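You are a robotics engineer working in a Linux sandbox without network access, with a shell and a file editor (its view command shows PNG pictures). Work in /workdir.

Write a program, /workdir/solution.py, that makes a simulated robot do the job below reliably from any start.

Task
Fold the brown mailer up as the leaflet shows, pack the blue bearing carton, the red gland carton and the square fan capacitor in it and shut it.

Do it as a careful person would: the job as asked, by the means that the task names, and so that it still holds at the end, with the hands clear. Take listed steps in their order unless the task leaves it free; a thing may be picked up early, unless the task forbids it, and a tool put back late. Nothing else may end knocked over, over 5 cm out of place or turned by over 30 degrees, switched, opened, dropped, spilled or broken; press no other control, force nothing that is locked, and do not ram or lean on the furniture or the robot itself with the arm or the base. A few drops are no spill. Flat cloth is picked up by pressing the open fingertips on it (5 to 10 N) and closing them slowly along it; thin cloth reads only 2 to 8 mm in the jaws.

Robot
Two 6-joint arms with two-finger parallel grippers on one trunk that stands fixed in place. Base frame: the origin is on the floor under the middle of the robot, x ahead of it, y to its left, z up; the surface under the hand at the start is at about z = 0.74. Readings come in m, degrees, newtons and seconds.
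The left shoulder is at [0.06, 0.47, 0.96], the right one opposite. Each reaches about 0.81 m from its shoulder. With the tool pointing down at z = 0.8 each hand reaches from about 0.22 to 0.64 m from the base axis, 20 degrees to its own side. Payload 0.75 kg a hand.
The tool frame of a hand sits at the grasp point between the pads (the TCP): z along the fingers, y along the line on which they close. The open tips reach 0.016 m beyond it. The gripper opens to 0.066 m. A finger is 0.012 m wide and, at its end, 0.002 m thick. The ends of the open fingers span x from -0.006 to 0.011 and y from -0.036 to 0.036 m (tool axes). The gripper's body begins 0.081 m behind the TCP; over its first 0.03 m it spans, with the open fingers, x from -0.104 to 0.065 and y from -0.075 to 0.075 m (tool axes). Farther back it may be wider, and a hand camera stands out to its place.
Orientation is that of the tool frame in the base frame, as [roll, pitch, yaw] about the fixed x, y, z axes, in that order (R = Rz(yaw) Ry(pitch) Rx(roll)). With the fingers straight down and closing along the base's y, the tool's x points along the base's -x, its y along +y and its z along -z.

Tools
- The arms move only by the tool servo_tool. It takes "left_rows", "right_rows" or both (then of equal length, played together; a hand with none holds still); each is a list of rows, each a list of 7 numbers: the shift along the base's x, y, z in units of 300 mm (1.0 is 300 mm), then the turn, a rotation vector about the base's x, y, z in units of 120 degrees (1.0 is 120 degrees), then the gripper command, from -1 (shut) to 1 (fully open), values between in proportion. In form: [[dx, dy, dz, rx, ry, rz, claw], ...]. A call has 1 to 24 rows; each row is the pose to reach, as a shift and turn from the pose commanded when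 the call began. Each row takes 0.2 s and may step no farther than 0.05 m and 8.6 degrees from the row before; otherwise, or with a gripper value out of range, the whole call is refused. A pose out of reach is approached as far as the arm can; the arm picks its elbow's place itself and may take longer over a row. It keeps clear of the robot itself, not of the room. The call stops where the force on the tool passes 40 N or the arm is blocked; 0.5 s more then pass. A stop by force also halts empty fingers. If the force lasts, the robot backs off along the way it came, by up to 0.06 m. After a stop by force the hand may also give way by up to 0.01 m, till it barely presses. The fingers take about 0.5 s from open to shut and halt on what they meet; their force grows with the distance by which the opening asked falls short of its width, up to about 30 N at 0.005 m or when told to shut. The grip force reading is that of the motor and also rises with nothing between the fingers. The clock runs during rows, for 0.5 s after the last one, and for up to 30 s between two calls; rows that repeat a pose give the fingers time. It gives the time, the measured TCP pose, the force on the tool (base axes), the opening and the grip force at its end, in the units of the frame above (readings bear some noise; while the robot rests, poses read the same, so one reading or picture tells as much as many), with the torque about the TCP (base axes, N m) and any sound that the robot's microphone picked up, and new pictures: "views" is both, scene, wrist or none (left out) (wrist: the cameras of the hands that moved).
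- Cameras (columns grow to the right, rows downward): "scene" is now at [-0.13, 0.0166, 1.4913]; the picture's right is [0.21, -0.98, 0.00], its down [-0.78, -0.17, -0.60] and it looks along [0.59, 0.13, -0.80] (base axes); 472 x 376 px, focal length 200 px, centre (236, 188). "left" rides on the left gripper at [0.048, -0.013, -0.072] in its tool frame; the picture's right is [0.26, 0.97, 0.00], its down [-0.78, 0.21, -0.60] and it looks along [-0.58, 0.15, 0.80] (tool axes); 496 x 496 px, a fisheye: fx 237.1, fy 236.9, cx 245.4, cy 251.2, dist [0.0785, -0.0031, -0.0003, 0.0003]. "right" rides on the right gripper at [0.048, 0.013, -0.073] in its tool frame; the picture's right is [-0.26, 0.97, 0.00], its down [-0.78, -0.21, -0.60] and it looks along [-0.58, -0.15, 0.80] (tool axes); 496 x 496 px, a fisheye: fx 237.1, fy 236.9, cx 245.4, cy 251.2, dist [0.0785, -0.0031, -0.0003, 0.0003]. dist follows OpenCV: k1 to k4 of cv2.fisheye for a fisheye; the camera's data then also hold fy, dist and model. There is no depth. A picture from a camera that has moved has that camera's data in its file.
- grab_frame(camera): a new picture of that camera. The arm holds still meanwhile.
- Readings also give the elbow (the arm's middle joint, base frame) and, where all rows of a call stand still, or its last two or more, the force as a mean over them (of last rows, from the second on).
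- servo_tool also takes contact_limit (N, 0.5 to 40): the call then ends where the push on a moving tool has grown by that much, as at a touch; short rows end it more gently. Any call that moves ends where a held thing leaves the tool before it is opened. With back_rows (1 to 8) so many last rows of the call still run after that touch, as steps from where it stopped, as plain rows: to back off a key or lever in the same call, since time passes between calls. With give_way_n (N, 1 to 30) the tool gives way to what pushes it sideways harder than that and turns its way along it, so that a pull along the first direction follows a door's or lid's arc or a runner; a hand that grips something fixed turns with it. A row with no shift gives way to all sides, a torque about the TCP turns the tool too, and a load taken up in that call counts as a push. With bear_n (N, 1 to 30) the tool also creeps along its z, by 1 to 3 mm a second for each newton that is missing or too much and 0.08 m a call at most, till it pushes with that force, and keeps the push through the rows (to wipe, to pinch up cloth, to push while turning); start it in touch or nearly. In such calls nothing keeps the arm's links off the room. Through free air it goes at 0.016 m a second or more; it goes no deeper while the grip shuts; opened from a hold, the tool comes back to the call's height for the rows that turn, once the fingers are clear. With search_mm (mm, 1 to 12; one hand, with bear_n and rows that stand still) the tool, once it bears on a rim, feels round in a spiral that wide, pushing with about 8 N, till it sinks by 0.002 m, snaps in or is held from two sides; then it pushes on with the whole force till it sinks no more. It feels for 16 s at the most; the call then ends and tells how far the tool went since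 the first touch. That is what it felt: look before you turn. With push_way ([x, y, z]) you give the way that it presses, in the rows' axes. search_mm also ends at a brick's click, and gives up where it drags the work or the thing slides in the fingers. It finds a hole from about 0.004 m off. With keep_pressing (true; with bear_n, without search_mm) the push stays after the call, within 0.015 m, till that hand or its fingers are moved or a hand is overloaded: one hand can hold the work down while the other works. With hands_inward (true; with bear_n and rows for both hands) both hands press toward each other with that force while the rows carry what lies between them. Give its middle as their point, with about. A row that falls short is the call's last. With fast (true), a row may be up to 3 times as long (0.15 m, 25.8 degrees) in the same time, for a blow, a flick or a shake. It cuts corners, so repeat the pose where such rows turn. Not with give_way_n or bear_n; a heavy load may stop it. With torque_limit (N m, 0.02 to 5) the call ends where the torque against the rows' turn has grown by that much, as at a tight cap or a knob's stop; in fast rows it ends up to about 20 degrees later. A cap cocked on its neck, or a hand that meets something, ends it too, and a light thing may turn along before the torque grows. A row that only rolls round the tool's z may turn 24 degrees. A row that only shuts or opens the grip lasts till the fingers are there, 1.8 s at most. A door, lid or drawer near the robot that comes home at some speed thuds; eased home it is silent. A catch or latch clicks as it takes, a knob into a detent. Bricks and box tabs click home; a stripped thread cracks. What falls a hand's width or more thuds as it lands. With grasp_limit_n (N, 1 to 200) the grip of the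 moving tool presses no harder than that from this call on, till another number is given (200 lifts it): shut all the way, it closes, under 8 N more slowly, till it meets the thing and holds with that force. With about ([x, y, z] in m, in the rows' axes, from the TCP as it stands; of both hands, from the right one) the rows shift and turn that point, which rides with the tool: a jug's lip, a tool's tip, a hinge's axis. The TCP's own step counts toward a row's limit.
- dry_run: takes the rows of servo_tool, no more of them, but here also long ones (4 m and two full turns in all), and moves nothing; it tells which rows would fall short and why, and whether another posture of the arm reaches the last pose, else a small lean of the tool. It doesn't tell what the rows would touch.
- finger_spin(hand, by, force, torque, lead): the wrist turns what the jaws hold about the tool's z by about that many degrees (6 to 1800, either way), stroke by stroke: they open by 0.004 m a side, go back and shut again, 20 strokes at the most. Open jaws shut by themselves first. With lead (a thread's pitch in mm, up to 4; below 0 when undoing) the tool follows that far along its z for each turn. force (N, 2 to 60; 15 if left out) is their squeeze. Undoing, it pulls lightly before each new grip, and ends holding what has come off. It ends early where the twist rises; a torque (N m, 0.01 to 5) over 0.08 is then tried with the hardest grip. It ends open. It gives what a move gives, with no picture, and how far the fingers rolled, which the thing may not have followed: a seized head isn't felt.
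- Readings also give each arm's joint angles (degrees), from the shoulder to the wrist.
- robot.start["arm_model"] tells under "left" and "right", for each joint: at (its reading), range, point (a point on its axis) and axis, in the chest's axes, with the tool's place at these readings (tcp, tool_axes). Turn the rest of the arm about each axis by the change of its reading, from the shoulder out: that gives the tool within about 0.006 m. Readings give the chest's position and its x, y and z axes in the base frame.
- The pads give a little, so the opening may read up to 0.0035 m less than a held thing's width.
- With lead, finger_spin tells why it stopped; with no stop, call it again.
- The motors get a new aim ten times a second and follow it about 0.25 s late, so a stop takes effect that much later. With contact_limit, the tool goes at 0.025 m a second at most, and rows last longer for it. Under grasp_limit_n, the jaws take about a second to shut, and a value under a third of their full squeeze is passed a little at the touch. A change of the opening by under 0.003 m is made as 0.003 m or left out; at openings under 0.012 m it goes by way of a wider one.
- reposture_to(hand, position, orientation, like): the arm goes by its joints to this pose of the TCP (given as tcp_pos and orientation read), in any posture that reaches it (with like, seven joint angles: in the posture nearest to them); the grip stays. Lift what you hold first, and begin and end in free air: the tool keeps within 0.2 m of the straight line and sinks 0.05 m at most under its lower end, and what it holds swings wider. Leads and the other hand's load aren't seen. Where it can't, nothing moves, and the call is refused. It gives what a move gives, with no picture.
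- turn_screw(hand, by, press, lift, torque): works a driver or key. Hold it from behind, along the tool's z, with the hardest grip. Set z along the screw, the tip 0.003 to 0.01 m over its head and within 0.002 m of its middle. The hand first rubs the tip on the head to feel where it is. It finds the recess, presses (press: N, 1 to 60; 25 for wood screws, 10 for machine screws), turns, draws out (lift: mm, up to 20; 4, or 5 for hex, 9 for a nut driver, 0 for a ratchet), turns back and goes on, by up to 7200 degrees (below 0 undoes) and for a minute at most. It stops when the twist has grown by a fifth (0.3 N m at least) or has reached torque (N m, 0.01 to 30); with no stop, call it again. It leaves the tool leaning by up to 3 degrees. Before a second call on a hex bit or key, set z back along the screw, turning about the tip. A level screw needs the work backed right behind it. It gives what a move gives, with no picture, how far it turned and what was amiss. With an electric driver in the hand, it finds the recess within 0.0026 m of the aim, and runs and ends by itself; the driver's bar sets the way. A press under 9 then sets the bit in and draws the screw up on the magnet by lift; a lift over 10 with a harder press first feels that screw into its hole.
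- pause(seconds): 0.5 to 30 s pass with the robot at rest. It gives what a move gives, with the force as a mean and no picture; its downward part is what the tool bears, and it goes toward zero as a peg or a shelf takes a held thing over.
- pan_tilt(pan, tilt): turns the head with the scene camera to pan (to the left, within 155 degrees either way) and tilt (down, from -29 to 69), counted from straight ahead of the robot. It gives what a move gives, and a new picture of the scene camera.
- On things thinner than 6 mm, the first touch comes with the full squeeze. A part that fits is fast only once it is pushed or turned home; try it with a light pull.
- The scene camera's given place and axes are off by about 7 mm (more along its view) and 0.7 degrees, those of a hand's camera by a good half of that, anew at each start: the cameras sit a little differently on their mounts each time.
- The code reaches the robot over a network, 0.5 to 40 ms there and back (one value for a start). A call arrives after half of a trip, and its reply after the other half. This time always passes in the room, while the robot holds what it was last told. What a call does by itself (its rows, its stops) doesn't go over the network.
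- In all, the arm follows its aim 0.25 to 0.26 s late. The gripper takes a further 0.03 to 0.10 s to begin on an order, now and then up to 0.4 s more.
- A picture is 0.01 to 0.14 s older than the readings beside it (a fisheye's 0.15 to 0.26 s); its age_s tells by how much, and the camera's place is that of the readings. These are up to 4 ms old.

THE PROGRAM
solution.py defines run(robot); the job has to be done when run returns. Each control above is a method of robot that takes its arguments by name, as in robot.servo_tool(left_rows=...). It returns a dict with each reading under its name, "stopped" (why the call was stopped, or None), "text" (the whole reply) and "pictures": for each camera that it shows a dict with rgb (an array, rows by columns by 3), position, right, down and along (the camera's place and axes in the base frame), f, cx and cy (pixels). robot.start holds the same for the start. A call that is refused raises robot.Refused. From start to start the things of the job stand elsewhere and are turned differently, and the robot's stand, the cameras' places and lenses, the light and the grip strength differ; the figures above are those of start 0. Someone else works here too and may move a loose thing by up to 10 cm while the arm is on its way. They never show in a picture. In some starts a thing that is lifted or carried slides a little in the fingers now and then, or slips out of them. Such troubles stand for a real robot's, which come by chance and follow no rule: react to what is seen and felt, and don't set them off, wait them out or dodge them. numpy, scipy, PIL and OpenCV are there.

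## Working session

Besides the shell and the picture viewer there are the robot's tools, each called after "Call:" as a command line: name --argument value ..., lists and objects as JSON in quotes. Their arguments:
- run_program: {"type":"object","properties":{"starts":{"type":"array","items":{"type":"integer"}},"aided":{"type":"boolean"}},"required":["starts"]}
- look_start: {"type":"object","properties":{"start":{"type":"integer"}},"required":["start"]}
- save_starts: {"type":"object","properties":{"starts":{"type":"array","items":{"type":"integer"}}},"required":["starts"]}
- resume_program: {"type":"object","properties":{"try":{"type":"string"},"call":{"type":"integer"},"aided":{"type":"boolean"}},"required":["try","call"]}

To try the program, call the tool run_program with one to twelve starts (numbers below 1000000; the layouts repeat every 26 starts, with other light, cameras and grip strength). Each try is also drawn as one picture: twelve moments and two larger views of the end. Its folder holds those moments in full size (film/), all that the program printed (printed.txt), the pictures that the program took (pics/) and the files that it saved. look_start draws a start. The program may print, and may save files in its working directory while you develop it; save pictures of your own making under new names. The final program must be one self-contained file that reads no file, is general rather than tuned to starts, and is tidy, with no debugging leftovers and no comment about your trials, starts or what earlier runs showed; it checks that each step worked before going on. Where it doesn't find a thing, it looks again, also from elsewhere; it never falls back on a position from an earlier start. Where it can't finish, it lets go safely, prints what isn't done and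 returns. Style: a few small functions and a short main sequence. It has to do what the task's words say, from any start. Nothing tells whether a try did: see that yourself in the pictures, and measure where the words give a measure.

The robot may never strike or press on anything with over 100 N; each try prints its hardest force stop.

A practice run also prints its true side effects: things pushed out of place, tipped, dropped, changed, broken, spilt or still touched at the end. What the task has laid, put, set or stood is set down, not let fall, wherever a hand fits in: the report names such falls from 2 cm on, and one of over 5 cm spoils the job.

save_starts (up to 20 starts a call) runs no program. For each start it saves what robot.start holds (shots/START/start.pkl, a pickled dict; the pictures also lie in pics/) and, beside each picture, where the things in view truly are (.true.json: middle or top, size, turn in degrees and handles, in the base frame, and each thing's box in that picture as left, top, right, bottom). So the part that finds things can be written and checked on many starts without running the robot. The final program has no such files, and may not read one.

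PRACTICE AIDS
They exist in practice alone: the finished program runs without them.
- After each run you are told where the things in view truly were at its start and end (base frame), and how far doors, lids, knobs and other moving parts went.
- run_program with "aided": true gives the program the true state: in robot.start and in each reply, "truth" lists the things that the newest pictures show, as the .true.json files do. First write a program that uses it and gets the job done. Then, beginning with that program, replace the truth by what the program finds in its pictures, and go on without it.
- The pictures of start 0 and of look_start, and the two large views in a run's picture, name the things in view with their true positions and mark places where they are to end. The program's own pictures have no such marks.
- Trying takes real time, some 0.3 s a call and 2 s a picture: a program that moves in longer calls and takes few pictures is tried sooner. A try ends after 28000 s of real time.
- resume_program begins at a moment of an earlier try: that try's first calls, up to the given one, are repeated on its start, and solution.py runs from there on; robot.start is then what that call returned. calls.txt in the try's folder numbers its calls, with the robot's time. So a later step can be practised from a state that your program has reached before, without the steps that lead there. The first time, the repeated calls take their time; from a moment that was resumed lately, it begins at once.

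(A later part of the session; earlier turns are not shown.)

```bash
cd /workdir && sed -n 371,730p job.py
```

```text
    c.move(100, **{hand: [poke(bend) for bend in np.linspace(-10, most, 12)]})
    snap(c, 'swept', ('scene',))
    c.move(**{hand: [poke(bend) for bend in (135, 110, 85, 60, 45)] + [poke(30, 70, 50)]})
    c.angles[hand + ' back ear'] = 86

def pinch_front_ear(c, hand):
    """Sweep the ear round with one finger and pinch it to the front wall with the other."""
    at = lambda u, width, w, z=28: (place(c, hand, [u, w, z], 35, roll=180, point=finger(width)), width)
    arm = c.arms[hand]
    c.swing(hand, *at(-104, 0, 146, 90))
    c.go(**{hand: at(-104, 0, 132)})
    c.move(80, **{hand: [at(-76, 0, 139), at(-76, 32, 137), at(-76, 52, 125), at(-76, 58, 103)]})
    c.move(80, **{hand: [at(-76, 52, 78), at(-72, 32, 62)]})
    c.squeeze = 12
    c.move(hold=4, **{hand: (at(-56, 6, 60)[0], 0)})
    snap(c, 'pinch', ('scene',))
    c.squeeze, pinched = 200, 4 < arm.width < 13 and norm(apply(arm.pose, TIP) - apply(arm.target, TIP)) < 9
    c.move(80, **{hand: [at(-56, 22, 62), at(-56, 34, 80), at(-56, 38, 102), at(-72, 50, 116), at(-72, 50, 150, 90)]})
    return pinched

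def fold_ears(c, hand):
    front, back, pinched = hand + ' front ear', hand + ' back ear', False
    c.look(HANDS)
    for _ in range(3):
        if c.angles[back] < 45:
            sweep_back_ear(c, hand)
        pinched = pinched or pinch_front_ear(c, hand)
        c.angles[front] = 86 * pinched
        stand_by(c, hand)
        c.look(HANDS, search={back: (86, -5, 25)})
        snap(c, 'ears', ('scene', hand))
        if pinched and c.angles[back] > 45:
            return
    raise Stuck(f'the {hand} ears would not fold in')

def side_grip(c, hand, outer, fold, reach=36, lean=None, width=None):
    """The upper fingertip on the inner wall and the lower one on the outer wall, or as near to it as `lean` and `width` allow."""
    top = min(.47 * fold, 64)
    upper = on_panel(c, hand, 'inner', -12, 168.2 + reach, outer=outer, top=top, inner=fold - top)
    lower = on_panel(c, hand, 'outer', -12, 127.7, outer=outer)
    if lean is None:
        lean, width = np.degrees(np.arctan2(upper[2] - lower[2], lower[1] - upper[1])), norm(upper - lower)
    return place(c, hand, upper, lean, point=finger(-width), tilt=np.interp(lean, [10, 45], [20, 6])), width

RAISING = [(0, 4, 50, 45, 0), (8, 20, 44, 45, 0), (30, 30, 36, 47, 0), (45, 36, 28, 49, 20), (60, 44, 21, 50, 44), (80, 60, 16, 50, 50), (90, 90, 15, 50, 48)]
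ROLLING = [(90, 115, 20, 46, 42), (90, 135, 27), (90, 155, 33), (90, 170, 36), (90, 180, 37)]

def roll_side(c, hand, stages):
    """Push the side wall up and over the ears, first close to its top crease so that this bends most, and pinch it."""
    for stage in stages:
        c.move(60, **{hand: side_grip(c, hand, *stage)})
    pinch(c, hand)
    snap(c, 'shut', ('scene',))
    c.move(**{hand: side_grip(c, hand, 90, 180, 39, -6, 9)[0]})

def lock_side(c, hand):
    """Rock the pinched side wall, which draws its inner half down; tells whether both tabs clicked into their slots."""
    arm = c.arms[hand]
    pivot, arm.load = where(c, hand, finger(arm.width)), -4 * UP
    def rock(lean, squeeze):
        c.squeeze = squeeze
        c.move(hold=3, **{hand: (None, 0)})
        c.move(hold=3, **{hand: (place(c, hand, pivot, lean, point=finger(arm.width), tilt=20), 0)})
        snap(c, f'rock{lean}', ('scene',))
    for _ in range(4):
        if c.clicks < 2:
            rock(9, 4 if arm.width < 11 else 200)
            rock(-7, 200)
    return c.clicks >= 2

def fold_side(c, hand):
    fold_ears(c, hand)
    c.clicks = 0
    c.move(**{hand: (place(c, hand, [-12, 245, 60], 45), 0)})
    c.go(**{hand: place(c, hand, [-12, 240, 7], 45)})
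    for lead_in in (RAISING, ROLLING[-2:0:-1], ROLLING[-2:0:-1]):
        c.arms[hand].load = np.zeros(3)
        roll_side(c, hand, lead_in + ROLLING)
        if lock_side(c, hand):
            return c.angles.update({f'{hand} {name}': 90 for name in ('outer', 'top', 'inner', 'front ear', 'back ear')})
    raise Stuck(f'the tabs of the {hand} side would not click in')

def square_up(c):
    """With both side walls in the hands, draw the tray to the place where it is packed."""
    goal = planar(BENCH - 30, 0, 0)
    for arm in c.arms.values():
        arm.load = np.zeros(3)
    c.move(40, **each(lambda hand: goal @ inv(c.box) @ c.arms[hand].target))
    c.box = goal

def seat_sides(c):
    """Press both side walls down on their tabs."""
    top = lambda w, z: each(lambda hand: (place(c, hand, [-15, w, z], 45, roll=-60), 0))
    c.move(hold=3, **each(lambda hand: (None, 26)))
    c.move(**each(lambda hand: [place(c, hand, [-12, 95, z], lean, tilt=20) for z, lean in ((50, 0), (95, 12))]))
    c.move(**top(86, 90))
    for w in (87, 83):
        c.go(**top(w, 72))
        c.move(30, **top(w, 65))
        press(c, 12, *HANDS)
        snap(c, 'seat', ('scene', 'left'))
        press(c, 0, *HANDS)
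    c.move(**top(86, 90))
    stand_by(c, *HANDS)

def loosen_sides(c):
    """Bend the ends of the side walls up a little, so that a finger gets under them later."""
    stand_by(c, *HANDS)
    for hand in HANDS:
        pry_up(c, hand, hand + ' inner', 0, 229.7, 45)

def fold_back(c):
    loosen_ears(c, 'back')
    set_wrists(c, True, 'back')
    overbend(c, 'back', reach_under_ears, 160)
    set_wrists(c, False, 'back')
    slide(c, BENCH)

def fold_front(c):
    """The wrists can't roll far enough in one go, so the ears are taken twice."""
    loosen_ears(c, 'front')
    overbend(c, 'front', reach_under_ears, 156)
    set_wrists(c, True, 'front')
    overbend(c, 'front', reach_over_ears, 178, 34)
    set_wrists(c, False, 'front')
    stand_by(c, *HANDS)

def fold_left(c):
    c.look(HANDS, ['back'])
    hold_back_wall(c, 'right')
    fold_side(c, 'left')

def fold_right(c):
    press(c, 7, 'left')
    let_go(c, 'right')
    c.swing('right', place(c, 'right', [-60, 200, 130], 35))
    fold_side(c, 'right')

def finish_tray(c):
    c.angles.update(front=89, back=89)
    square_up(c)
    seat_sides(c)
    c.look(HANDS, ['lid'])
    snap(c, 'tray', ('scene', 'left', 'right'))
    withdraw(c)

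# ---------------------------------------------------------------- packing

SPOTS = {'blue bearing carton': (-18, -32, -4), 'red gland carton': (-18, 32, -4), 'square fan capacitor': (28, 0, -25)}

def carry_in(c, hand, name):
    """Carry the held item round the lid and over a side wall, and set it down in the mailer."""
    (u, v, lean), s = SPOTS[name], SIDE[hand]
    at = lambda u, v, z, lean=lean: c.box @ hand_at([u, v, CARD + 4.5 + z], 180, lean)
    steps = (lambda: c.swing(hand, at(-40, 270 * s, 30, 0)), c.look, lambda: c.move(**{hand: [at(-35, 200 * s, 80, -4), at(u - 20, v, 80)]}),
             lambda: c.go(60, **{hand: at(u - 4, v, 62)}), lambda: c.go(60, **{hand: at(u, v, 22)}))
    for step in steps:
        step()
        say('carry', where(c, hand), c.reply[hand + '_contact_force'], c.arms[hand].q, c.arms[hand].bias)
        if c.arms[hand].width < 20:
            return False
    for z in (12, 0):
        if c.arms[hand].pose[2, 3] < c.arms[hand].target[2, 3] + 3:
            c.move(30, **{hand: at(u, v, z)})
    c.squeeze, c.carrying = 200, False
    c.move(hold=3, **{hand: (None, ITEMS[name][1] + 9)})
    c.move(80, **{hand: at(u - 10 * (lean < -10), v, 80)})
    snap(c, 'laid', (hand, 'scene'))
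    say(item_truth(c, name))
    c.move(**{hand: [at(u - 25, v, 90), at(-40, 270 * s, 100, 0)]})
    return True

def fell_inside(c, hand, name):
    """Look for an item that slipped from the fingers below where the hand stopped; tells whether it lies in the mailer."""
    below = c.arms[hand].pose[:2, 3]
    c.move(**{hand: (pose(p=[0, 0, TABLE + 100 - c.arms[hand].target[2, 3]]) @ c.arms[hand].target, OPEN)})
    c.items[name] = search_item(c.bare_view(hand), name, below, 70, 2)[0]
    say('fell', name, c.items[name][:2, 3], item_truth(c, name))
    c.move(**{hand: c.box @ hand_at([-40, 270 * SIDE[hand], 105], 180)})
    return (abs(apply(inv(c.box), c.items[name][:3, 3])[:2]) < [55, 90]).all()

def pack(c, name):
    for attempt in range(6):
        hand = close_in(c, name)
        holds = grasps(c, hand, name, SPOTS[name][2:], attempt)
        if not holds:
            park(c, name, BENCH)
        elif pick(c, hand, name, holds[0]) is not None:
            done = carry_in(c, hand, name)
            c.squeeze, c.carrying = 200, False
            done = done or fell_inside(c, hand, name)
            c.swing(hand, lookout(hand), OPEN)
            if done:
                del c.items[name]
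                return
    raise Stuck(f'the {name} could not be packed')

# ---------------------------------------------------------------- shutting the lid

def tuck_grip(c, hand, bend):
    """The pose that holds the tuck flap by its end, from the side, when it is bent by `bend`."""
    s = SIDE[hand]
    return c.box @ panel_frames({**c.angles, 'tuck': bend})['tuck'] @ tool([263, s * 62, CARD / 2], [0, -s, 0], [0, 0, s])

def bend_tuck(c, hand):
    for _ in range(3):
        c.swing(hand, backed(tuck_grip(c, hand, c.angles['tuck']), 100), 26)
        c.look([hand], ['lid', 'tuck'])
        X = tuck_grip(c, hand, c.angles['tuck'])
        c.go(100, **{hand: [backed(X, 45), X]})
        if pinch(c, hand):
            c.arms[hand].load = -5 * UP
            c.move(**{hand: [tuck_grip(c, hand, bend) for bend in (*range(0, 136, 15), 115, 95, 74)]})
            c.angles['tuck'] = 60
            return let_go(c, hand)
        let_go(c, hand)
    raise Stuck('the tuck flap could not be held')

def wing_grip(c, hand, lid, bend):
    """The pose that holds a wing of the lid by its outer edge, tipped outward as far as the pinch allows."""
    s, lean, wing = SIDE[hand], np.radians(72 - .9 * max(lid, 0)), hand + ' wing'
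    grip = tool([198, s * 131, CARD / 2], [-np.cos(lean), -s * np.sin(lean), 0], [0, 0, -s], TIP - [0, 0, 12])
    return c.box @ panel_frames({**c.angles, 'lid': lid, wing: bend})[wing] @ grip @ about(TIP, [s * np.interp(bend, [60, 89, 98], [0, 4, 10]), 0, 0])

def set_wrist(c, hand, over):
    c.swing(hand, place(c, hand, [0, 280, 150], 60, roll=-45))
    c.jump(hand, c.arms[hand].target, over)

def pinch_wings(c):
    for hand in HANDS:
        set_wrist(c, hand, True)
        c.swing(hand, backed(wing_grip(c, hand, 0, 0), 80), 36)
    for _ in range(3):
        c.look(HANDS, ['lid', 'tuck'])
        c.go(100, **each(lambda hand: [(backed(wing_grip(c, hand, c.angles['lid'], 0), length), 36) for length in (40, 0)]))
        if pinch(c, *HANDS):
            return
        let_go(c, *HANDS)
    raise Stuck('the wings of the lid could not be held')

def lead_wings_in(c):
    """Turn both wings forward together and draw the lid down by them till they are between the walls."""
    c.box = planar(BENCH + 35, 8, 0)
    c.move(60, **each(lambda hand: wing_grip(c, hand, 0, 0)))
    for arm in c.arms.values():
        arm.load = -2 * UP
    c.move(**each(lambda hand: [wing_grip(c, hand, 0, bend) for bend in np.linspace(0, 84, 8)]))
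    for arm in c.arms.values():
        arm.load = np.array([0, -3 * arm.side, -2])
    c.move(**each(lambda hand: wing_grip(c, hand, 0, 98)))
    c.squeeze = 8
    c.move(60, **each(lambda hand: [wing_grip(c, hand, lid, bend) for lid, bend in ((10, 98), (20, 98), (30, 98), (40, 96), (50, 93))]))
    snap(c, 'down', ('scene',))
    c.squeeze = 200
    for arm in c.arms.values():
        arm.load = -1 * UP
    c.move(**each(lambda hand: wing_grip(c, hand, 50, 89)))
    c.angles.update({'lid': 50, 'tuck': 55, 'left wing': 89, 'right wing': 89})

def leave_wing(c, hand):
    X = c.arms[hand].target
    c.arms[hand].load = np.zeros(3)
    c.move(hold=4, **{hand: (None, 26)})
    c.move(60, **{hand: [pose(p=shift) @ X for shift in ([-36, 0, 10], [-44, 40 * SIDE[hand], 22])]})
    c.move(**{hand: place(c, hand, [-40, 200, 130], 66, 30, 0)})
    set_wrist(c, hand, False)

def astride(c, hand, lid, bend, back):
    """One fingertip on the tuck flap and the other on the lid, `back` from their crease."""
    rear, front = (on_panel(c, hand, name, 229.5 + r, -20, lid=lid, tuck=bend) for name, r in (('lid', -back), ('tuck', 35)))
    width, lean = norm(rear - front), np.degrees(np.arctan2(rear[2] - front[2], rear[0] - front[0]))
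    return place(c, hand, rear, lean, 0, 90, finger(width), 20 - lean / 2), width

def cage_lid(c, hand):
    """Set the open fingers astride the lid's front crease, so that the lid can't spring up."""
    stand_by(c, hand)
    c.look([hand], ['lid', 'tuck'])
    X, width = astride(c, hand, 48, 54, 26)
    c.swing(hand, raised(X, 35), width)
    c.go(**{hand: raised(X, 10)})
    c.push(hand, [(X, width)])
    snap(c, 'corner', ('scene',))

def behind(c, hand, u, w=24, z=42):
    return place(c, hand, [u, w, z], 55, 110, -75, TIP + [5, 0, 0])

def back_stop(c, hand):
    """Set the shut fingers against the back wall, so that the mailer can't slide away."""
    c.move(**{hand: [(behind(c, hand, 75, 170, 100), 0), behind(c, hand, 75, 50, 70)]})
    c.go(80, **{hand: behind(c, hand, 68)})
    c.move(20, **{hand: behind(c, hand, 58)})
    c.box = c.box @ pose(p=[where(c, hand, TIP + [5, 0, 0])[0] - 58, 0, 0])

def tuck_in(c, hand):
    """Push the tuck flap under the lid, lower it behind the front wall and press the lid home."""
    c.push(hand, [astride(c, hand, *a) for a in ((48, 75, 30), (49, 95, 35), (50, 116, 42), (56, 116, 44), (62, 116, 45), (68, 116, 45))])
    snap(c, 'in', ('scene', hand))
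    on_lid = lambda lid, lean: (place(c, hand, on_panel(c, hand, 'lid', 188, -20, lid=lid), lean, 0, 90, finger(62), 20), 62)
    c.push(hand, [on_lid(71, 2), on_lid(81, -2)])
    c.move(40, **{hand: on_lid(91, -4)})
    press(c, 6, hand)
    snap(c, 'pressed', ('scene', hand))
    press(c, 0, hand)
    c.move(**{hand: raised(c.arms[hand].target, 60)})
    c.angles.update({'lid': 88, 'tuck': 90})

def fold_tuck(c):
    c.angles.update(lid=0, tuck=0)
    bend_tuck(c, 'right')

def fold_wings(c):
    pinch_wings(c)
    lead_wings_in(c)

def shut_lid(c):
    leave_wing(c, 'right')
    cage_lid(c, 'right')
    leave_wing(c, 'left')
    stand_by(c, 'left')
    c.look(['left'], ['lid', 'tuck'])
    back_stop(c, 'left')
    tuck_in(c, 'right')
    c.move(left=[behind(c, 'left', 72, 40, 60), behind(c, 'left', 75, 170, 100)])
    stand_by(c, *HANDS)
    c.look(HANDS)
    lid = search_angle([c.view(name) for name in ('scene', *HANDS)], c.box, c.angles, 'lid', np.arange(90, 0, -10))
    say('lid', lid)
    snap(c, 'end', ('scene', 'left', 'right'))
    if lid < 80:
        raise Stuck('the lid would not stay shut')

# ---------------------------------------------------------------- the job

def stand_clear(c):
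    """Open both hands, draw them back along the fingers and take them up out of the way."""
    c.squeeze, c.carrying = 200, False
    let_go(c, *HANDS, width=OPEN)
    c.move(**each(lambda hand: raised(c.arms[hand].target, max(TABLE + 160 - c.arms[hand].target[2, 3], 0))))

STEPS = [('find the mailer', find_blank), ('make room', make_room), ('loosen the side walls', loosen_sides),
         ('raise the back wall', fold_back), ('raise the front wall', fold_front),
         ('fold the left side', fold_left), ('fold the right side', fold_right), ('seat the side walls', finish_tray),
         *[(f'pack the {name}', lambda c, name=name: pack(c, name)) for name in SPOTS],
         ('bend the tuck flap', fold_tuck), ('fold the wings in', fold_wings), ('shut the lid', shut_lid)]

def run(robot):
    c, steps = resume(robot, list(STEPS))
    try:
        while steps:
            steps[0][1](c)
            mark(c, f's{STEPS.index(steps[0]) + 1}')
            steps.pop(0)
        if UNTIL[0] < 99: return  # dev
        withdraw(c)
    except (Stuck, robot.Refused) as trouble:
        print(f'Stopped because {trouble}. Not done:', ', '.join(name for name, _ in steps))
        stand_clear(c)
```

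Call:
run_program --starts '[4,5,6,8,9,10]' --aided true

```text
start 4: the program ran to its end; ended at 728 s after 565 calls; force stops 0; side effects: none; picture: runs/058_start4/film.png
truly, at the start (base frame, m): brown mailer middle [0.329, -0.042, 0.741], turned -128.0 degrees; blue bearing carton middle [0.478, 0.204, 0.748], turned -144.0 degrees; brown mailer inside top [0.332, -0.044, 0.743], turned -128.0 degrees; red gland carton middle [0.473, 0.348, 0.749], turned -106.0 degrees; square fan capacitor middle [0.329, -0.332, 0.748], turned -66.0 degrees; brown mailer right back ear middle [0.322, -0.189, 0.741], turned to 0.0 degrees (shut 90.0, open 0.0); brown mailer right lid wing middle [0.397, -0.237, 0.741], turned to 0.0 degrees (shut 90.0, open 0.0); brown mailer back wall middle [0.398, -0.096, 0.741], turned to -0.0 degrees (shut 90.0, open 0.0); brown mailer lid middle [0.465, -0.15, 0.741], turned to -0.0 degrees (shut 90.0, open 0.0); brown mailer right outer wall middle [0.248, -0.144, 0.741], turned to -0.0 degrees (shut 90.0, open 0.0); brown mailer right wall top middle [0.226, -0.171, 0.741], turned to 0.0 degrees (shut 90.0, open 0.0); brown mailer tuck flap middle [0.53, -0.201, 0.741], turned to -0.0 degrees (shut 90.0, open 0.0); brown mailer left front ear middle [0.335, 0.106, 0.741], turned to -0.0 degrees (shut 90.0, open 0.0); brown mailer right inner wall middle [0.205, -0.198, 0.741], turned to 0.0 degrees (shut 90.0, open 0.0); brown mailer left outer wall middle [0.409, 0.06, 0.741], turned to -0.0 degrees (shut 90.0, open 0.0); brown mailer left wall top middle [0.431, 0.088, 0.741], turned to 0.0 degrees (shut 90.0, open 0.0)
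truly, at the end (base frame, m): brown mailer middle [0.395, -0.008, 0.741], turned -87.0 degrees; blue bearing carton middle [0.316, 0.441, 0.748], turned -142.0 degrees; brown mailer inside top [0.399, -0.008, 0.743], turned -87.0 degrees; red gland carton middle [0.406, 0.436, 0.749], turned -104.0 degrees; square fan capacitor middle [0.402, -0.438, 0.748], turned -64.0 degrees; brown mailer right lid wing middle [0.488, -0.113, 0.856], turned to 0.4 degrees (shut 90.0, open 0.0); brown mailer left inner wall middle [0.389, 0.101, 0.81], turned to 70.0 degrees (shut 90.0, open 0.0); brown mailer left wall top middle [0.387, 0.129, 0.795], turned to 34.5 degrees (shut 90.0, open 0.0); brown mailer left lid wing middle [0.475, 0.107, 0.856], turned to 0.8 degrees (shut 90.0, open 0.0); brown mailer left front ear middle [0.358, 0.085, 0.772], turned to 88.5 degrees (shut 90.0, open 0.0); brown mailer left outer wall middle [0.389, 0.11, 0.766], turned to 51.8 degrees (shut 90.0, open 0.0); brown mailer right back ear middle [0.469, -0.124, 0.77], turned to -5.6 degrees (shut 90.0, open 0.0); brown mailer left back ear middle [0.43, 0.09, 0.777], turned to 86.7 degrees (shut 90.0, open 0.0); brown mailer lid middle [0.482, -0.003, 0.856], turned to -0.1 degrees (shut 90.0, open 0.0); brown mailer front wall middle [0.338, -0.012, 0.773], turned to 88.2 degrees (shut 90.0, open 0.0); brown mailer tuck flap middle [0.503, -0.002, 0.936], turned to -0.0 degrees (shut 90.0, open 0.0)
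truly, parts that move: brown mailer right back ear turns from 90 (shut) to 0 (open) degrees: 0 at the start, -34.3 to 43 on the way, -5.6 at the end; brown mailer right lid wing turns from 90 (shut) to 0 (open) degrees: 0 at the start, 0 to 0.4 on the way, 0.4 at the end; brown mailer back wall turns from 90 (shut) to 0 (open) degrees: -0 at the start, -0.2 to 149.6 on the way, 76.4 at the end; brown mailer lid turns from 90 (shut) to 0 (open) degrees: -0 at the start, -0.3 to -0 on the way, -0.1 at the end; brown mailer right outer wall turns from 90 (shut) to 0 (open) degrees: -0 at the start, -0.4 to 3.2 on the way, 0.5 at the end; brown mailer right wall top turns from 90 (shut) to 0 (open) degrees: 0 at the start, -0.5 to 1.1 on the way, -0 at the end; brown mailer tuck flap turns from 90 (shut) to 0 (open) degrees: -0 at the start, -0 to -0 on the way, -0 at the end; brown mailer left front ear turns from 90 (shut) to 0 (open) degrees: -0 at the start, -75.6 to 172 on the way, 88.5 at the end
Stopped because the tabs of the left side would not click in. Not done: fold the left side, fold the right side, seat the side walls, pack the blue bearing carton, pack the red gland carton, pack the square fan capacitor, bend the tuck flap, fold the wings in, shut the lid

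start 5: the program ran to its end; ended at 758 s after 596 calls; force stops 0; side effects: none; picture: runs/058_start5/film.png
truly, at the start (base frame, m): brown mailer middle [0.273, 0.075, 0.741], turned -61.0 degrees; blue bearing carton middle [0.296, 0.473, 0.748], turned -33.0 degrees; brown mailer inside top [0.277, 0.077, 0.743], turned -61.0 degrees; red gland carton middle [0.332, 0.367, 0.749], turned -158.0 degrees; square fan capacitor middle [0.226, -0.236, 0.748], turned -53.0 degrees; brown mailer right outer wall middle [0.336, -0.039, 0.741], turned to -0.0 degrees (shut 90.0, open 0.0); brown mailer front wall middle [0.196, 0.033, 0.741], turned to 0.0 degrees (shut 90.0, open 0.0); brown mailer back wall middle [0.35, 0.118, 0.741], turned to -0.0 degrees (shut 90.0, open 0.0); brown mailer right front ear middle [0.255, -0.072, 0.741], turned to -0.0 degrees (shut 90.0, open 0.0); brown mailer right back ear middle [0.407, 0.012, 0.741], turned to 0.0 degrees (shut 90.0, open 0.0); brown mailer right wall top middle [0.353, -0.069, 0.741], turned to 0.0 degrees (shut 90.0, open 0.0); brown mailer right inner wall middle [0.369, -0.099, 0.741], turned to 0.0 degrees (shut 90.0, open 0.0); brown mailer left outer wall middle [0.21, 0.189, 0.741], turned to -0.0 degrees (shut 90.0, open 0.0); brown mailer left front ear middle [0.139, 0.138, 0.741], turned to -0.0 degrees (shut 90.0, open 0.0); brown mailer lid middle [0.426, 0.16, 0.741], turned to -0.0 degrees (shut 90.0, open 0.0); brown mailer left back ear middle [0.291, 0.222, 0.741], turned to 0.0 degrees (shut 90.0, open 0.0)
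truly, at the end (base frame, m): brown mailer middle [0.386, -0.003, 0.741], turned -88.0 degrees; blue bearing carton middle [0.296, 0.473, 0.748], turned -33.0 degrees; brown mailer inside top [0.39, -0.003, 0.743], turned -88.0 degrees; red gland carton middle [0.392, 0.443, 0.749], turned -157.0 degrees; square fan capacitor middle [0.404, -0.432, 0.748], turned -50.0 degrees; brown mailer right lid wing middle [0.472, -0.111, 0.857], turned to 1.0 degrees (shut 90.0, open 0.0); brown mailer left lid wing middle [0.466, 0.109, 0.857], turned to 0.6 degrees (shut 90.0, open 0.0); brown mailer left front ear middle [0.351, 0.091, 0.772], turned to 89.9 degrees (shut 90.0, open 0.0); brown mailer left back ear middle [0.422, 0.095, 0.777], turned to 84.8 degrees (shut 90.0, open 0.0); brown mailer right back ear middle [0.455, -0.121, 0.77], turned to -6.4 degrees (shut 90.0, open 0.0); brown mailer lid middle [0.469, -0.001, 0.856], turned to -0.3 degrees (shut 90.0, open 0.0); brown mailer left inner wall middle [0.38, 0.17, 0.781], turned to 68.0 degrees (shut 90.0, open 0.0); brown mailer front wall middle [0.329, -0.005, 0.773], turned to 89.6 degrees (shut 90.0, open 0.0); brown mailer tuck flap middle [0.488, 0.0, 0.937], turned to -0.0 degrees (shut 90.0, open 0.0); brown mailer left outer wall middle [0.382, 0.127, 0.745], turned to 7.0 degrees (shut 90.0, open 0.0); brown mailer left wall top middle [0.381, 0.161, 0.75], turned to 3.7 degrees (shut 90.0, open 0.0)
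truly, parts that move: brown mailer right outer wall turns from 90 (shut) to 0 (open) degrees: -0 at the start, -0.2 to 2.1 on the way, 0.3 at the end; brown mailer front wall turns from 90 (shut) to 0 (open) degrees: 0 at the start, 0 to 161.7 on the way, 89.6 at the end; brown mailer back wall turns from 90 (shut) to 0 (open) degrees: -0 at the start, -0.1 to 149.8 on the way, 76.9 at the end; brown mailer right front ear turns from 90 (shut) to 0 (open) degrees: -0 at the start, -76.3 to 41.3 on the way, -24.1 at the end; brown mailer right back ear turns from 90 (shut) to 0 (open) degrees: 0 at the start, -31.7 to 38.8 on the way, -6.4 at the end; brown mailer right wall top turns from 90 (shut) to 0 (open) degrees: 0 at the start, 0 to 6 on the way, 0.4 at the end; brown mailer right inner wall turns from 90 (shut) to 0 (open) degrees: 0 at the start, -0.1 to 40.9 on the way, 15.6 at the end; brown mailer left outer wall turns from 90 (shut) to 0 (open) degrees: -0 at the start, -0.2 to 27 on the way, 7 at the end
Stopped because the tabs of the left side would not click in. Not done: fold the left side, fold the right side, seat the side walls, pack the blue bearing carton, pack the red gland carton, pack the square fan capacitor, bend the tuck flap, fold the wings in, shut the lid

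start 6: the program ran to its end; ended at 1175 s after 828 calls; force stops 0; side effects: none; picture: runs/058_start6/film.png
truly, at the start (base frame, m): brown mailer middle [0.357, -0.038, 0.741], turned -84.0 degrees; blue bearing carton middle [0.251, 0.204, 0.748], turned 79.0 degrees; brown mailer inside top [0.361, -0.037, 0.743], turned -84.0 degrees; red gland carton middle [0.317, 0.258, 0.749], turned 177.0 degrees; square fan capacitor middle [0.269, -0.291, 0.748], turned 173.0 degrees; brown mailer right outer wall middle [0.371, -0.167, 0.741], turned to -0.0 degrees (shut 90.0, open 0.0); brown mailer right wall top middle [0.375, -0.202, 0.741], turned to 0.0 degrees (shut 90.0, open 0.0); brown mailer right inner wall middle [0.379, -0.236, 0.741], turned to 0.0 degrees (shut 90.0, open 0.0); brown mailer right back ear middle [0.456, -0.147, 0.741], turned to 0.0 degrees (shut 90.0, open 0.0); brown mailer right front ear middle [0.284, -0.167, 0.741], turned to -0.0 degrees (shut 90.0, open 0.0); brown mailer left inner wall middle [0.334, 0.16, 0.741], turned to 0.0 degrees (shut 90.0, open 0.0); brown mailer left wall top middle [0.338, 0.126, 0.741], turned to 0.0 degrees (shut 90.0, open 0.0); brown mailer left outer wall middle [0.342, 0.091, 0.741], turned to -0.0 degrees (shut 90.0, open 0.0); brown mailer left back ear middle [0.429, 0.091, 0.741], turned to 0.0 degrees (shut 90.0, open 0.0); brown mailer back wall middle [0.444, -0.028, 0.741], turned to -0.0 degrees (shut 90.0, open 0.0); brown mailer right lid wing middle [0.543, -0.128, 0.741], turned to 0.0 degrees (shut 90.0, open 0.0)
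truly, at the end (base frame, m): brown mailer left wall top middle [0.418, 0.103, 0.805], turned to 85.2 degrees (shut 90.0, open 0.0); brown mailer right wall top middle [0.41, -0.087, 0.805], turned to 89.9 degrees (shut 90.0, open 0.0); brown mailer left outer wall middle [0.418, 0.106, 0.773], turned to 89.6 degrees (shut 90.0, open 0.0); brown mailer left inner wall middle [0.418, 0.099, 0.774], turned to 94.1 degrees (shut 90.0, open 0.0); brown mailer left lid wing middle [0.419, 0.095, 0.779], turned to 89.0 degrees (shut 90.0, open 0.0); brown mailer right outer wall middle [0.41, -0.091, 0.773], turned to 89.6 degrees (shut 90.0, open 0.0); brown mailer right inner wall middle [0.41, -0.084, 0.774], turned to 89.4 degrees (shut 90.0, open 0.0); blue motor stator middle [0.388, -0.84, 0.765], turned -90.0 degrees
truly, parts that move: brown mailer right outer wall turns from 90 (shut) to 0 (open) degrees: -0 at the start, -1.7 to 90.4 on the way, 89.6 at the end; brown mailer right wall top turns from 90 (shut) to 0 (open) degrees: 0 at the start, -0.4 to 99.4 on the way, 89.9 at the end; brown mailer right inner wall turns from 90 (shut) to 0 (open) degrees: 0 at the start, 0 to 110.6 on the way, 89.4 at the end; brown mailer right back ear turns from 90 (shut) to 0 (open) degrees: 0 at the start, -41.2 to 172 on the way, 89.5 at the end; brown mailer right front ear turns from 90 (shut) to 0 (open) degrees: -0 at the start, -75.4 to 172 on the way, 89.5 at the end; brown mailer left inner wall turns from 90 (shut) to 0 (open) degrees: 0 at the start, 0 to 110.9 on the way, 94.1 at the end; brown mailer left wall top turns from 90 (shut) to 0 (open) degrees: 0 at the start, -0.3 to 99.1 on the way, 85.2 at the end; brown mailer left outer wall turns from 90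 (shut) to 0 (open) degrees: -0 at the start, -0.1 to 90.4 on the way, 89.6 at the end

start 8: the program ran to its end; ended at 1051 s after 742 calls; force stops 0; side effects: none; picture: runs/058_start8/film.png
truly, at the start (base frame, m): brown mailer middle [0.255, -0.003, 0.741], turned -81.0 degrees; blue bearing carton middle [0.395, 0.201, 0.748], turned 101.0 degrees; brown mailer inside top [0.259, -0.003, 0.743], turned -81.0 degrees; red gland carton middle [0.298, 0.27, 0.749], turned -120.0 degrees; square fan capacitor middle [0.271, -0.356, 0.748], turned 176.0 degrees; brown mailer right wall top middle [0.281, -0.166, 0.741], turned to 0.0 degrees (shut 90.0, open 0.0); brown mailer right outer wall middle [0.276, -0.132, 0.741], turned to -0.0 degrees (shut 90.0, open 0.0); brown mailer right back ear middle [0.359, -0.108, 0.741], turned to 0.0 degrees (shut 90.0, open 0.0); brown mailer right inner wall middle [0.287, -0.2, 0.741], turned to 0.0 degrees (shut 90.0, open 0.0); brown mailer left back ear middle [0.321, 0.129, 0.741], turned to 0.0 degrees (shut 90.0, open 0.0); brown mailer left wall top middle [0.228, 0.16, 0.741], turned to 0.0 degrees (shut 90.0, open 0.0); brown mailer left inner wall middle [0.223, 0.193, 0.741], turned to 0.0 degrees (shut 90.0, open 0.0); brown mailer left outer wall middle [0.234, 0.125, 0.741], turned to -0.0 degrees (shut 90.0, open 0.0); brown mailer left lid wing middle [0.41, 0.134, 0.741], turned to 0.0 degrees (shut 90.0, open 0.0); brown mailer right front ear middle [0.188, -0.135, 0.741], turned to -0.0 degrees (shut 90.0, open 0.0); brown mailer right lid wing middle [0.445, -0.084, 0.741], turned to 0.0 degrees (shut 90.0, open 0.0)
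truly, at the end (base frame, m): brown mailer left wall top middle [0.415, 0.1, 0.805], turned to 87.8 degrees (shut 90.0, open 0.0); brown mailer left outer wall middle [0.415, 0.103, 0.773], turned to 89.6 degrees (shut 90.0, open 0.0); brown mailer right wall top middle [0.411, -0.09, 0.805], turned to 89.7 degrees (shut 90.0, open 0.0); brown mailer left inner wall middle [0.415, 0.096, 0.774], turned to 91.5 degrees (shut 90.0, open 0.0); brown mailer left lid wing middle [0.416, 0.092, 0.779], turned to 89.0 degrees (shut 90.0, open 0.0); brown mailer right outer wall middle [0.411, -0.094, 0.773], turned to 89.6 degrees (shut 90.0, open 0.0); brown mailer right inner wall middle [0.411, -0.087, 0.774], turned to 89.7 degrees (shut 90.0, open 0.0); blue motor stator middle [0.338, -0.84, 0.765], turned -90.0 degrees
truly, parts that move: brown mailer right wall top turns from 90 (shut) to 0 (open) degrees: 0 at the start, -0.4 to 99.6 on the way, 89.7 at the end; brown mailer right outer wall turns from 90 (shut) to 0 (open) degrees: -0 at the start, -0.2 to 90.4 on the way, 89.6 at the end; brown mailer right back ear turns from 90 (shut) to 0 (open) degrees: 0 at the start, -33.9 to 167 on the way, 89.5 at the end; brown mailer right inner wall turns from 90 (shut) to 0 (open) degrees: 0 at the start, 0 to 110.6 on the way, 89.7 at the end; brown mailer left back ear turns from 90 (shut) to 0 (open) degrees: 0 at the start, -34.4 to 167.9 on the way, 89.5 at the end; brown mailer left wall top turns from 90 (shut) to 0 (open) degrees: 0 at the start, -0.2 to 98.6 on the way, 87.8 at the end; brown mailer left inner wall turns from 90 (shut) to 0 (open) degrees: 0 at the start, 0 to 109 on the way, 91.5 at the end; brown mailer left outer wall turns from 90 (shut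) to 0 (open) degrees: -0 at the start, -0.3 to 90.4 on the way, 89.6 at the end

start 9: the program ran to its end; ended at 1118 s after 801 calls; force stops 0; side effects: none; picture: runs/058_start9/film.png
truly, at the start (base frame, m): brown mailer middle [0.342, -0.013, 0.741], turned -79.0 degrees; blue bearing carton middle [0.468, 0.253, 0.748], turned -180.0 degrees; brown mailer inside top [0.346, -0.013, 0.743], turned -79.0 degrees; red gland carton middle [0.367, 0.285, 0.749], turned 71.0 degrees; square fan capacitor middle [0.555, -0.319, 0.748], turned 101.0 degrees; brown mailer left wall top middle [0.312, 0.149, 0.741], turned to 0.0 degrees (shut 90.0, open 0.0); brown mailer left inner wall middle [0.305, 0.182, 0.741], turned to 0.0 degrees (shut 90.0, open 0.0); brown mailer left outer wall middle [0.318, 0.114, 0.741], turned to -0.0 degrees (shut 90.0, open 0.0); brown mailer front wall middle [0.256, -0.03, 0.741], turned to 0.0 degrees (shut 90.0, open 0.0); brown mailer left back ear middle [0.405, 0.121, 0.741], turned to 0.0 degrees (shut 90.0, open 0.0); brown mailer right front ear middle [0.28, -0.147, 0.741], turned to -0.0 degrees (shut 90.0, open 0.0); brown mailer left front ear middle [0.235, 0.088, 0.741], turned to -0.0 degrees (shut 90.0, open 0.0); brown mailer right outer wall middle [0.367, -0.141, 0.741], turned to -0.0 degrees (shut 90.0, open 0.0); brown mailer right wall top middle [0.373, -0.175, 0.741], turned to 0.0 degrees (shut 90.0, open 0.0); brown mailer left lid wing middle [0.493, 0.128, 0.741], turned to 0.0 degrees (shut 90.0, open 0.0); brown mailer back wall middle [0.429, 0.003, 0.741], turned to -0.0 degrees (shut 90.0, open 0.0)
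truly, at the end (base frame, m): brown mailer left wall top middle [0.423, 0.099, 0.804], turned to 90.5 degrees (shut 90.0, open 0.0); brown mailer left outer wall middle [0.423, 0.103, 0.773], turned to 89.6 degrees (shut 90.0, open 0.0); brown mailer right wall top middle [0.414, -0.091, 0.805], turned to 89.2 degrees (shut 90.0, open 0.0); brown mailer left lid wing middle [0.423, 0.092, 0.779], turned to 89.0 degrees (shut 90.0, open 0.0); brown mailer right outer wall middle [0.414, -0.094, 0.773], turned to 89.6 degrees (shut 90.0, open 0.0); brown mailer right inner wall middle [0.414, -0.087, 0.774], turned to 90.2 degrees (shut 90.0, open 0.0)
truly, parts that move: brown mailer left wall top turns from 90 (shut) to 0 (open) degrees: 0 at the start, -0.5 to 98.9 on the way, 90.5 at the end; brown mailer left inner wall turns from 90 (shut) to 0 (open) degrees: 0 at the start, 0 to 111.6 on the way, 88.8 at the end; brown mailer left outer wall turns from 90 (shut) to 0 (open) degrees: -0 at the start, -0.1 to 90.4 on the way, 89.6 at the end; brown mailer front wall turns from 90 (shut) to 0 (open) degrees: 0 at the start, 0 to 161.7 on the way, 89.3 at the end; brown mailer left back ear turns from 90 (shut) to 0 (open) degrees: 0 at the start, -33.1 to 167.2 on the way, 89.5 at the end; brown mailer right front ear turns from 90 (shut) to 0 (open) degrees: -0 at the start, -75.8 to 172 on the way, 89.5 at the end; brown mailer left front ear turns from 90 (shut) to 0 (open) degrees: -0 at the start, -75.9 to 172 on the way, 89.5 at the end; brown mailer right outer wall turns from 90 (shut) to 0 (open) degrees: -0 at the start, -0.2 to 90.4 on the way, 89.6 at the end

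start 10: the program ran to its end; ended at 824 s after 637 calls; force stops 0; side effects: none; picture: runs/058_start10/film.png
truly, at the start (base frame, m): brown mailer middle [0.316, -0.047, 0.741], turned -68.0 degrees; blue bearing carton middle [0.38, 0.312, 0.748], turned 56.0 degrees; brown mailer inside top [0.32, -0.046, 0.743], turned -68.0 degrees; red gland carton middle [0.301, 0.25, 0.749], turned -106.0 degrees; square fan capacitor middle [0.38, -0.338, 0.748], turned 157.0 degrees; brown mailer right outer wall middle [0.366, -0.168, 0.741], turned to -0.0 degrees (shut 90.0, open 0.0); brown mailer right wall top middle [0.379, -0.2, 0.741], turned to 0.0 degrees (shut 90.0, open 0.0); brown mailer right front ear middle [0.282, -0.191, 0.741], turned to -0.0 degrees (shut 90.0, open 0.0); brown mailer right back ear middle [0.442, -0.126, 0.741], turned to 0.0 degrees (shut 90.0, open 0.0); brown mailer front wall middle [0.235, -0.081, 0.741], turned to 0.0 degrees (shut 90.0, open 0.0); brown mailer back wall middle [0.398, -0.014, 0.741], turned to -0.0 degrees (shut 90.0, open 0.0); brown mailer left lid wing middle [0.437, 0.121, 0.741], turned to 0.0 degrees (shut 90.0, open 0.0); brown mailer right inner wall middle [0.392, -0.232, 0.741], turned to 0.0 degrees (shut 90.0, open 0.0); brown mailer left back ear middle [0.351, 0.096, 0.741], turned to 0.0 degrees (shut 90.0, open 0.0); brown mailer right lid wing middle [0.52, -0.083, 0.741], turned to 0.0 degrees (shut 90.0, open 0.0); brown mailer left inner wall middle [0.241, 0.137, 0.741], turned to 0.0 degrees (shut 90.0, open 0.0)
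truly, at the end (base frame, m): brown mailer middle [0.393, -0.017, 0.741], turned -103.0 degrees; blue bearing carton middle [0.394, 0.442, 0.748], turned 55.0 degrees; brown mailer inside top [0.397, -0.018, 0.743], turned -103.0 degrees; red gland carton middle [0.306, 0.444, 0.749], turned -108.0 degrees; square fan capacitor middle [0.4, -0.441, 0.748], turned 152.0 degrees; brown mailer right inner wall middle [0.369, -0.122, 0.807], turned to 76.0 degrees (shut 90.0, open 0.0); brown mailer right lid wing middle [0.431, -0.138, 0.86], turned to -1.3 degrees (shut 90.0, open 0.0); brown mailer right wall top middle [0.363, -0.151, 0.795], turned to 35.3 degrees (shut 90.0, open 0.0); brown mailer right front ear middle [0.34, -0.103, 0.773], turned to 87.9 degrees (shut 90.0, open 0.0); brown mailer left wall top middle [0.414, 0.076, 0.805], turned to 81.0 degrees (shut 90.0, open 0.0); brown mailer left lid wing middle [0.479, 0.077, 0.86], turned to 0.1 degrees (shut 90.0, open 0.0); brown mailer lid middle [0.454, -0.031, 0.859], turned to -1.1 degrees (shut 90.0, open 0.0); brown mailer right outer wall middle [0.367, -0.132, 0.766], turned to 51.9 degrees (shut 90.0, open 0.0); brown mailer right back ear middle [0.404, -0.118, 0.773], turned to 85.9 degrees (shut 90.0, open 0.0); brown mailer tuck flap middle [0.46, -0.032, 0.942], turned to -0.0 degrees (shut 90.0, open 0.0); brown mailer front wall middle [0.337, -0.004, 0.773], turned to 87.6 degrees (shut 90.0, open 0.0)
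truly, parts that move: brown mailer right outer wall turns from 90 (shut) to 0 (open) degrees: -0 at the start, -0.2 to 90.5 on the way, 51.9 at the end; brown mailer right wall top turns from 90 (shut) to 0 (open) degrees: 0 at the start, -0.7 to 62.2 on the way, 35.3 at the end; brown mailer right front ear turns from 90 (shut) to 0 (open) degrees: -0 at the start, -75.8 to 172 on the way, 87.9 at the end; brown mailer right back ear turns from 90 (shut) to 0 (open) degrees: 0 at the start, -34.5 to 167.3 on the way, 85.9 at the end; brown mailer front wall turns from 90 (shut) to 0 (open) degrees: 0 at the start, -0.1 to 161.8 on the way, 87.6 at the end; brown mailer back wall turns from 90 (shut) to 0 (open) degrees: -0 at the start, -0.3 to 102.6 on the way, 87.6 at the end; brown mailer left lid wing turns from 90 (shut) to 0 (open) degrees: 0 at the start, 0 to 0.2 on the way, 0.1 at the end; brown mailer right inner wall turns from 90 (shut) to 0 (open) degrees: 0 at the start, 0 to 139.4 on the way, 76 at the end
Stopped because the tabs of the right side would not click in. Not done: fold the right side, seat the side walls, pack the blue bearing carton, pack the red gland carton, pack the square fan capacitor, bend the tuck flap, fold the wings in, shut the lid
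```

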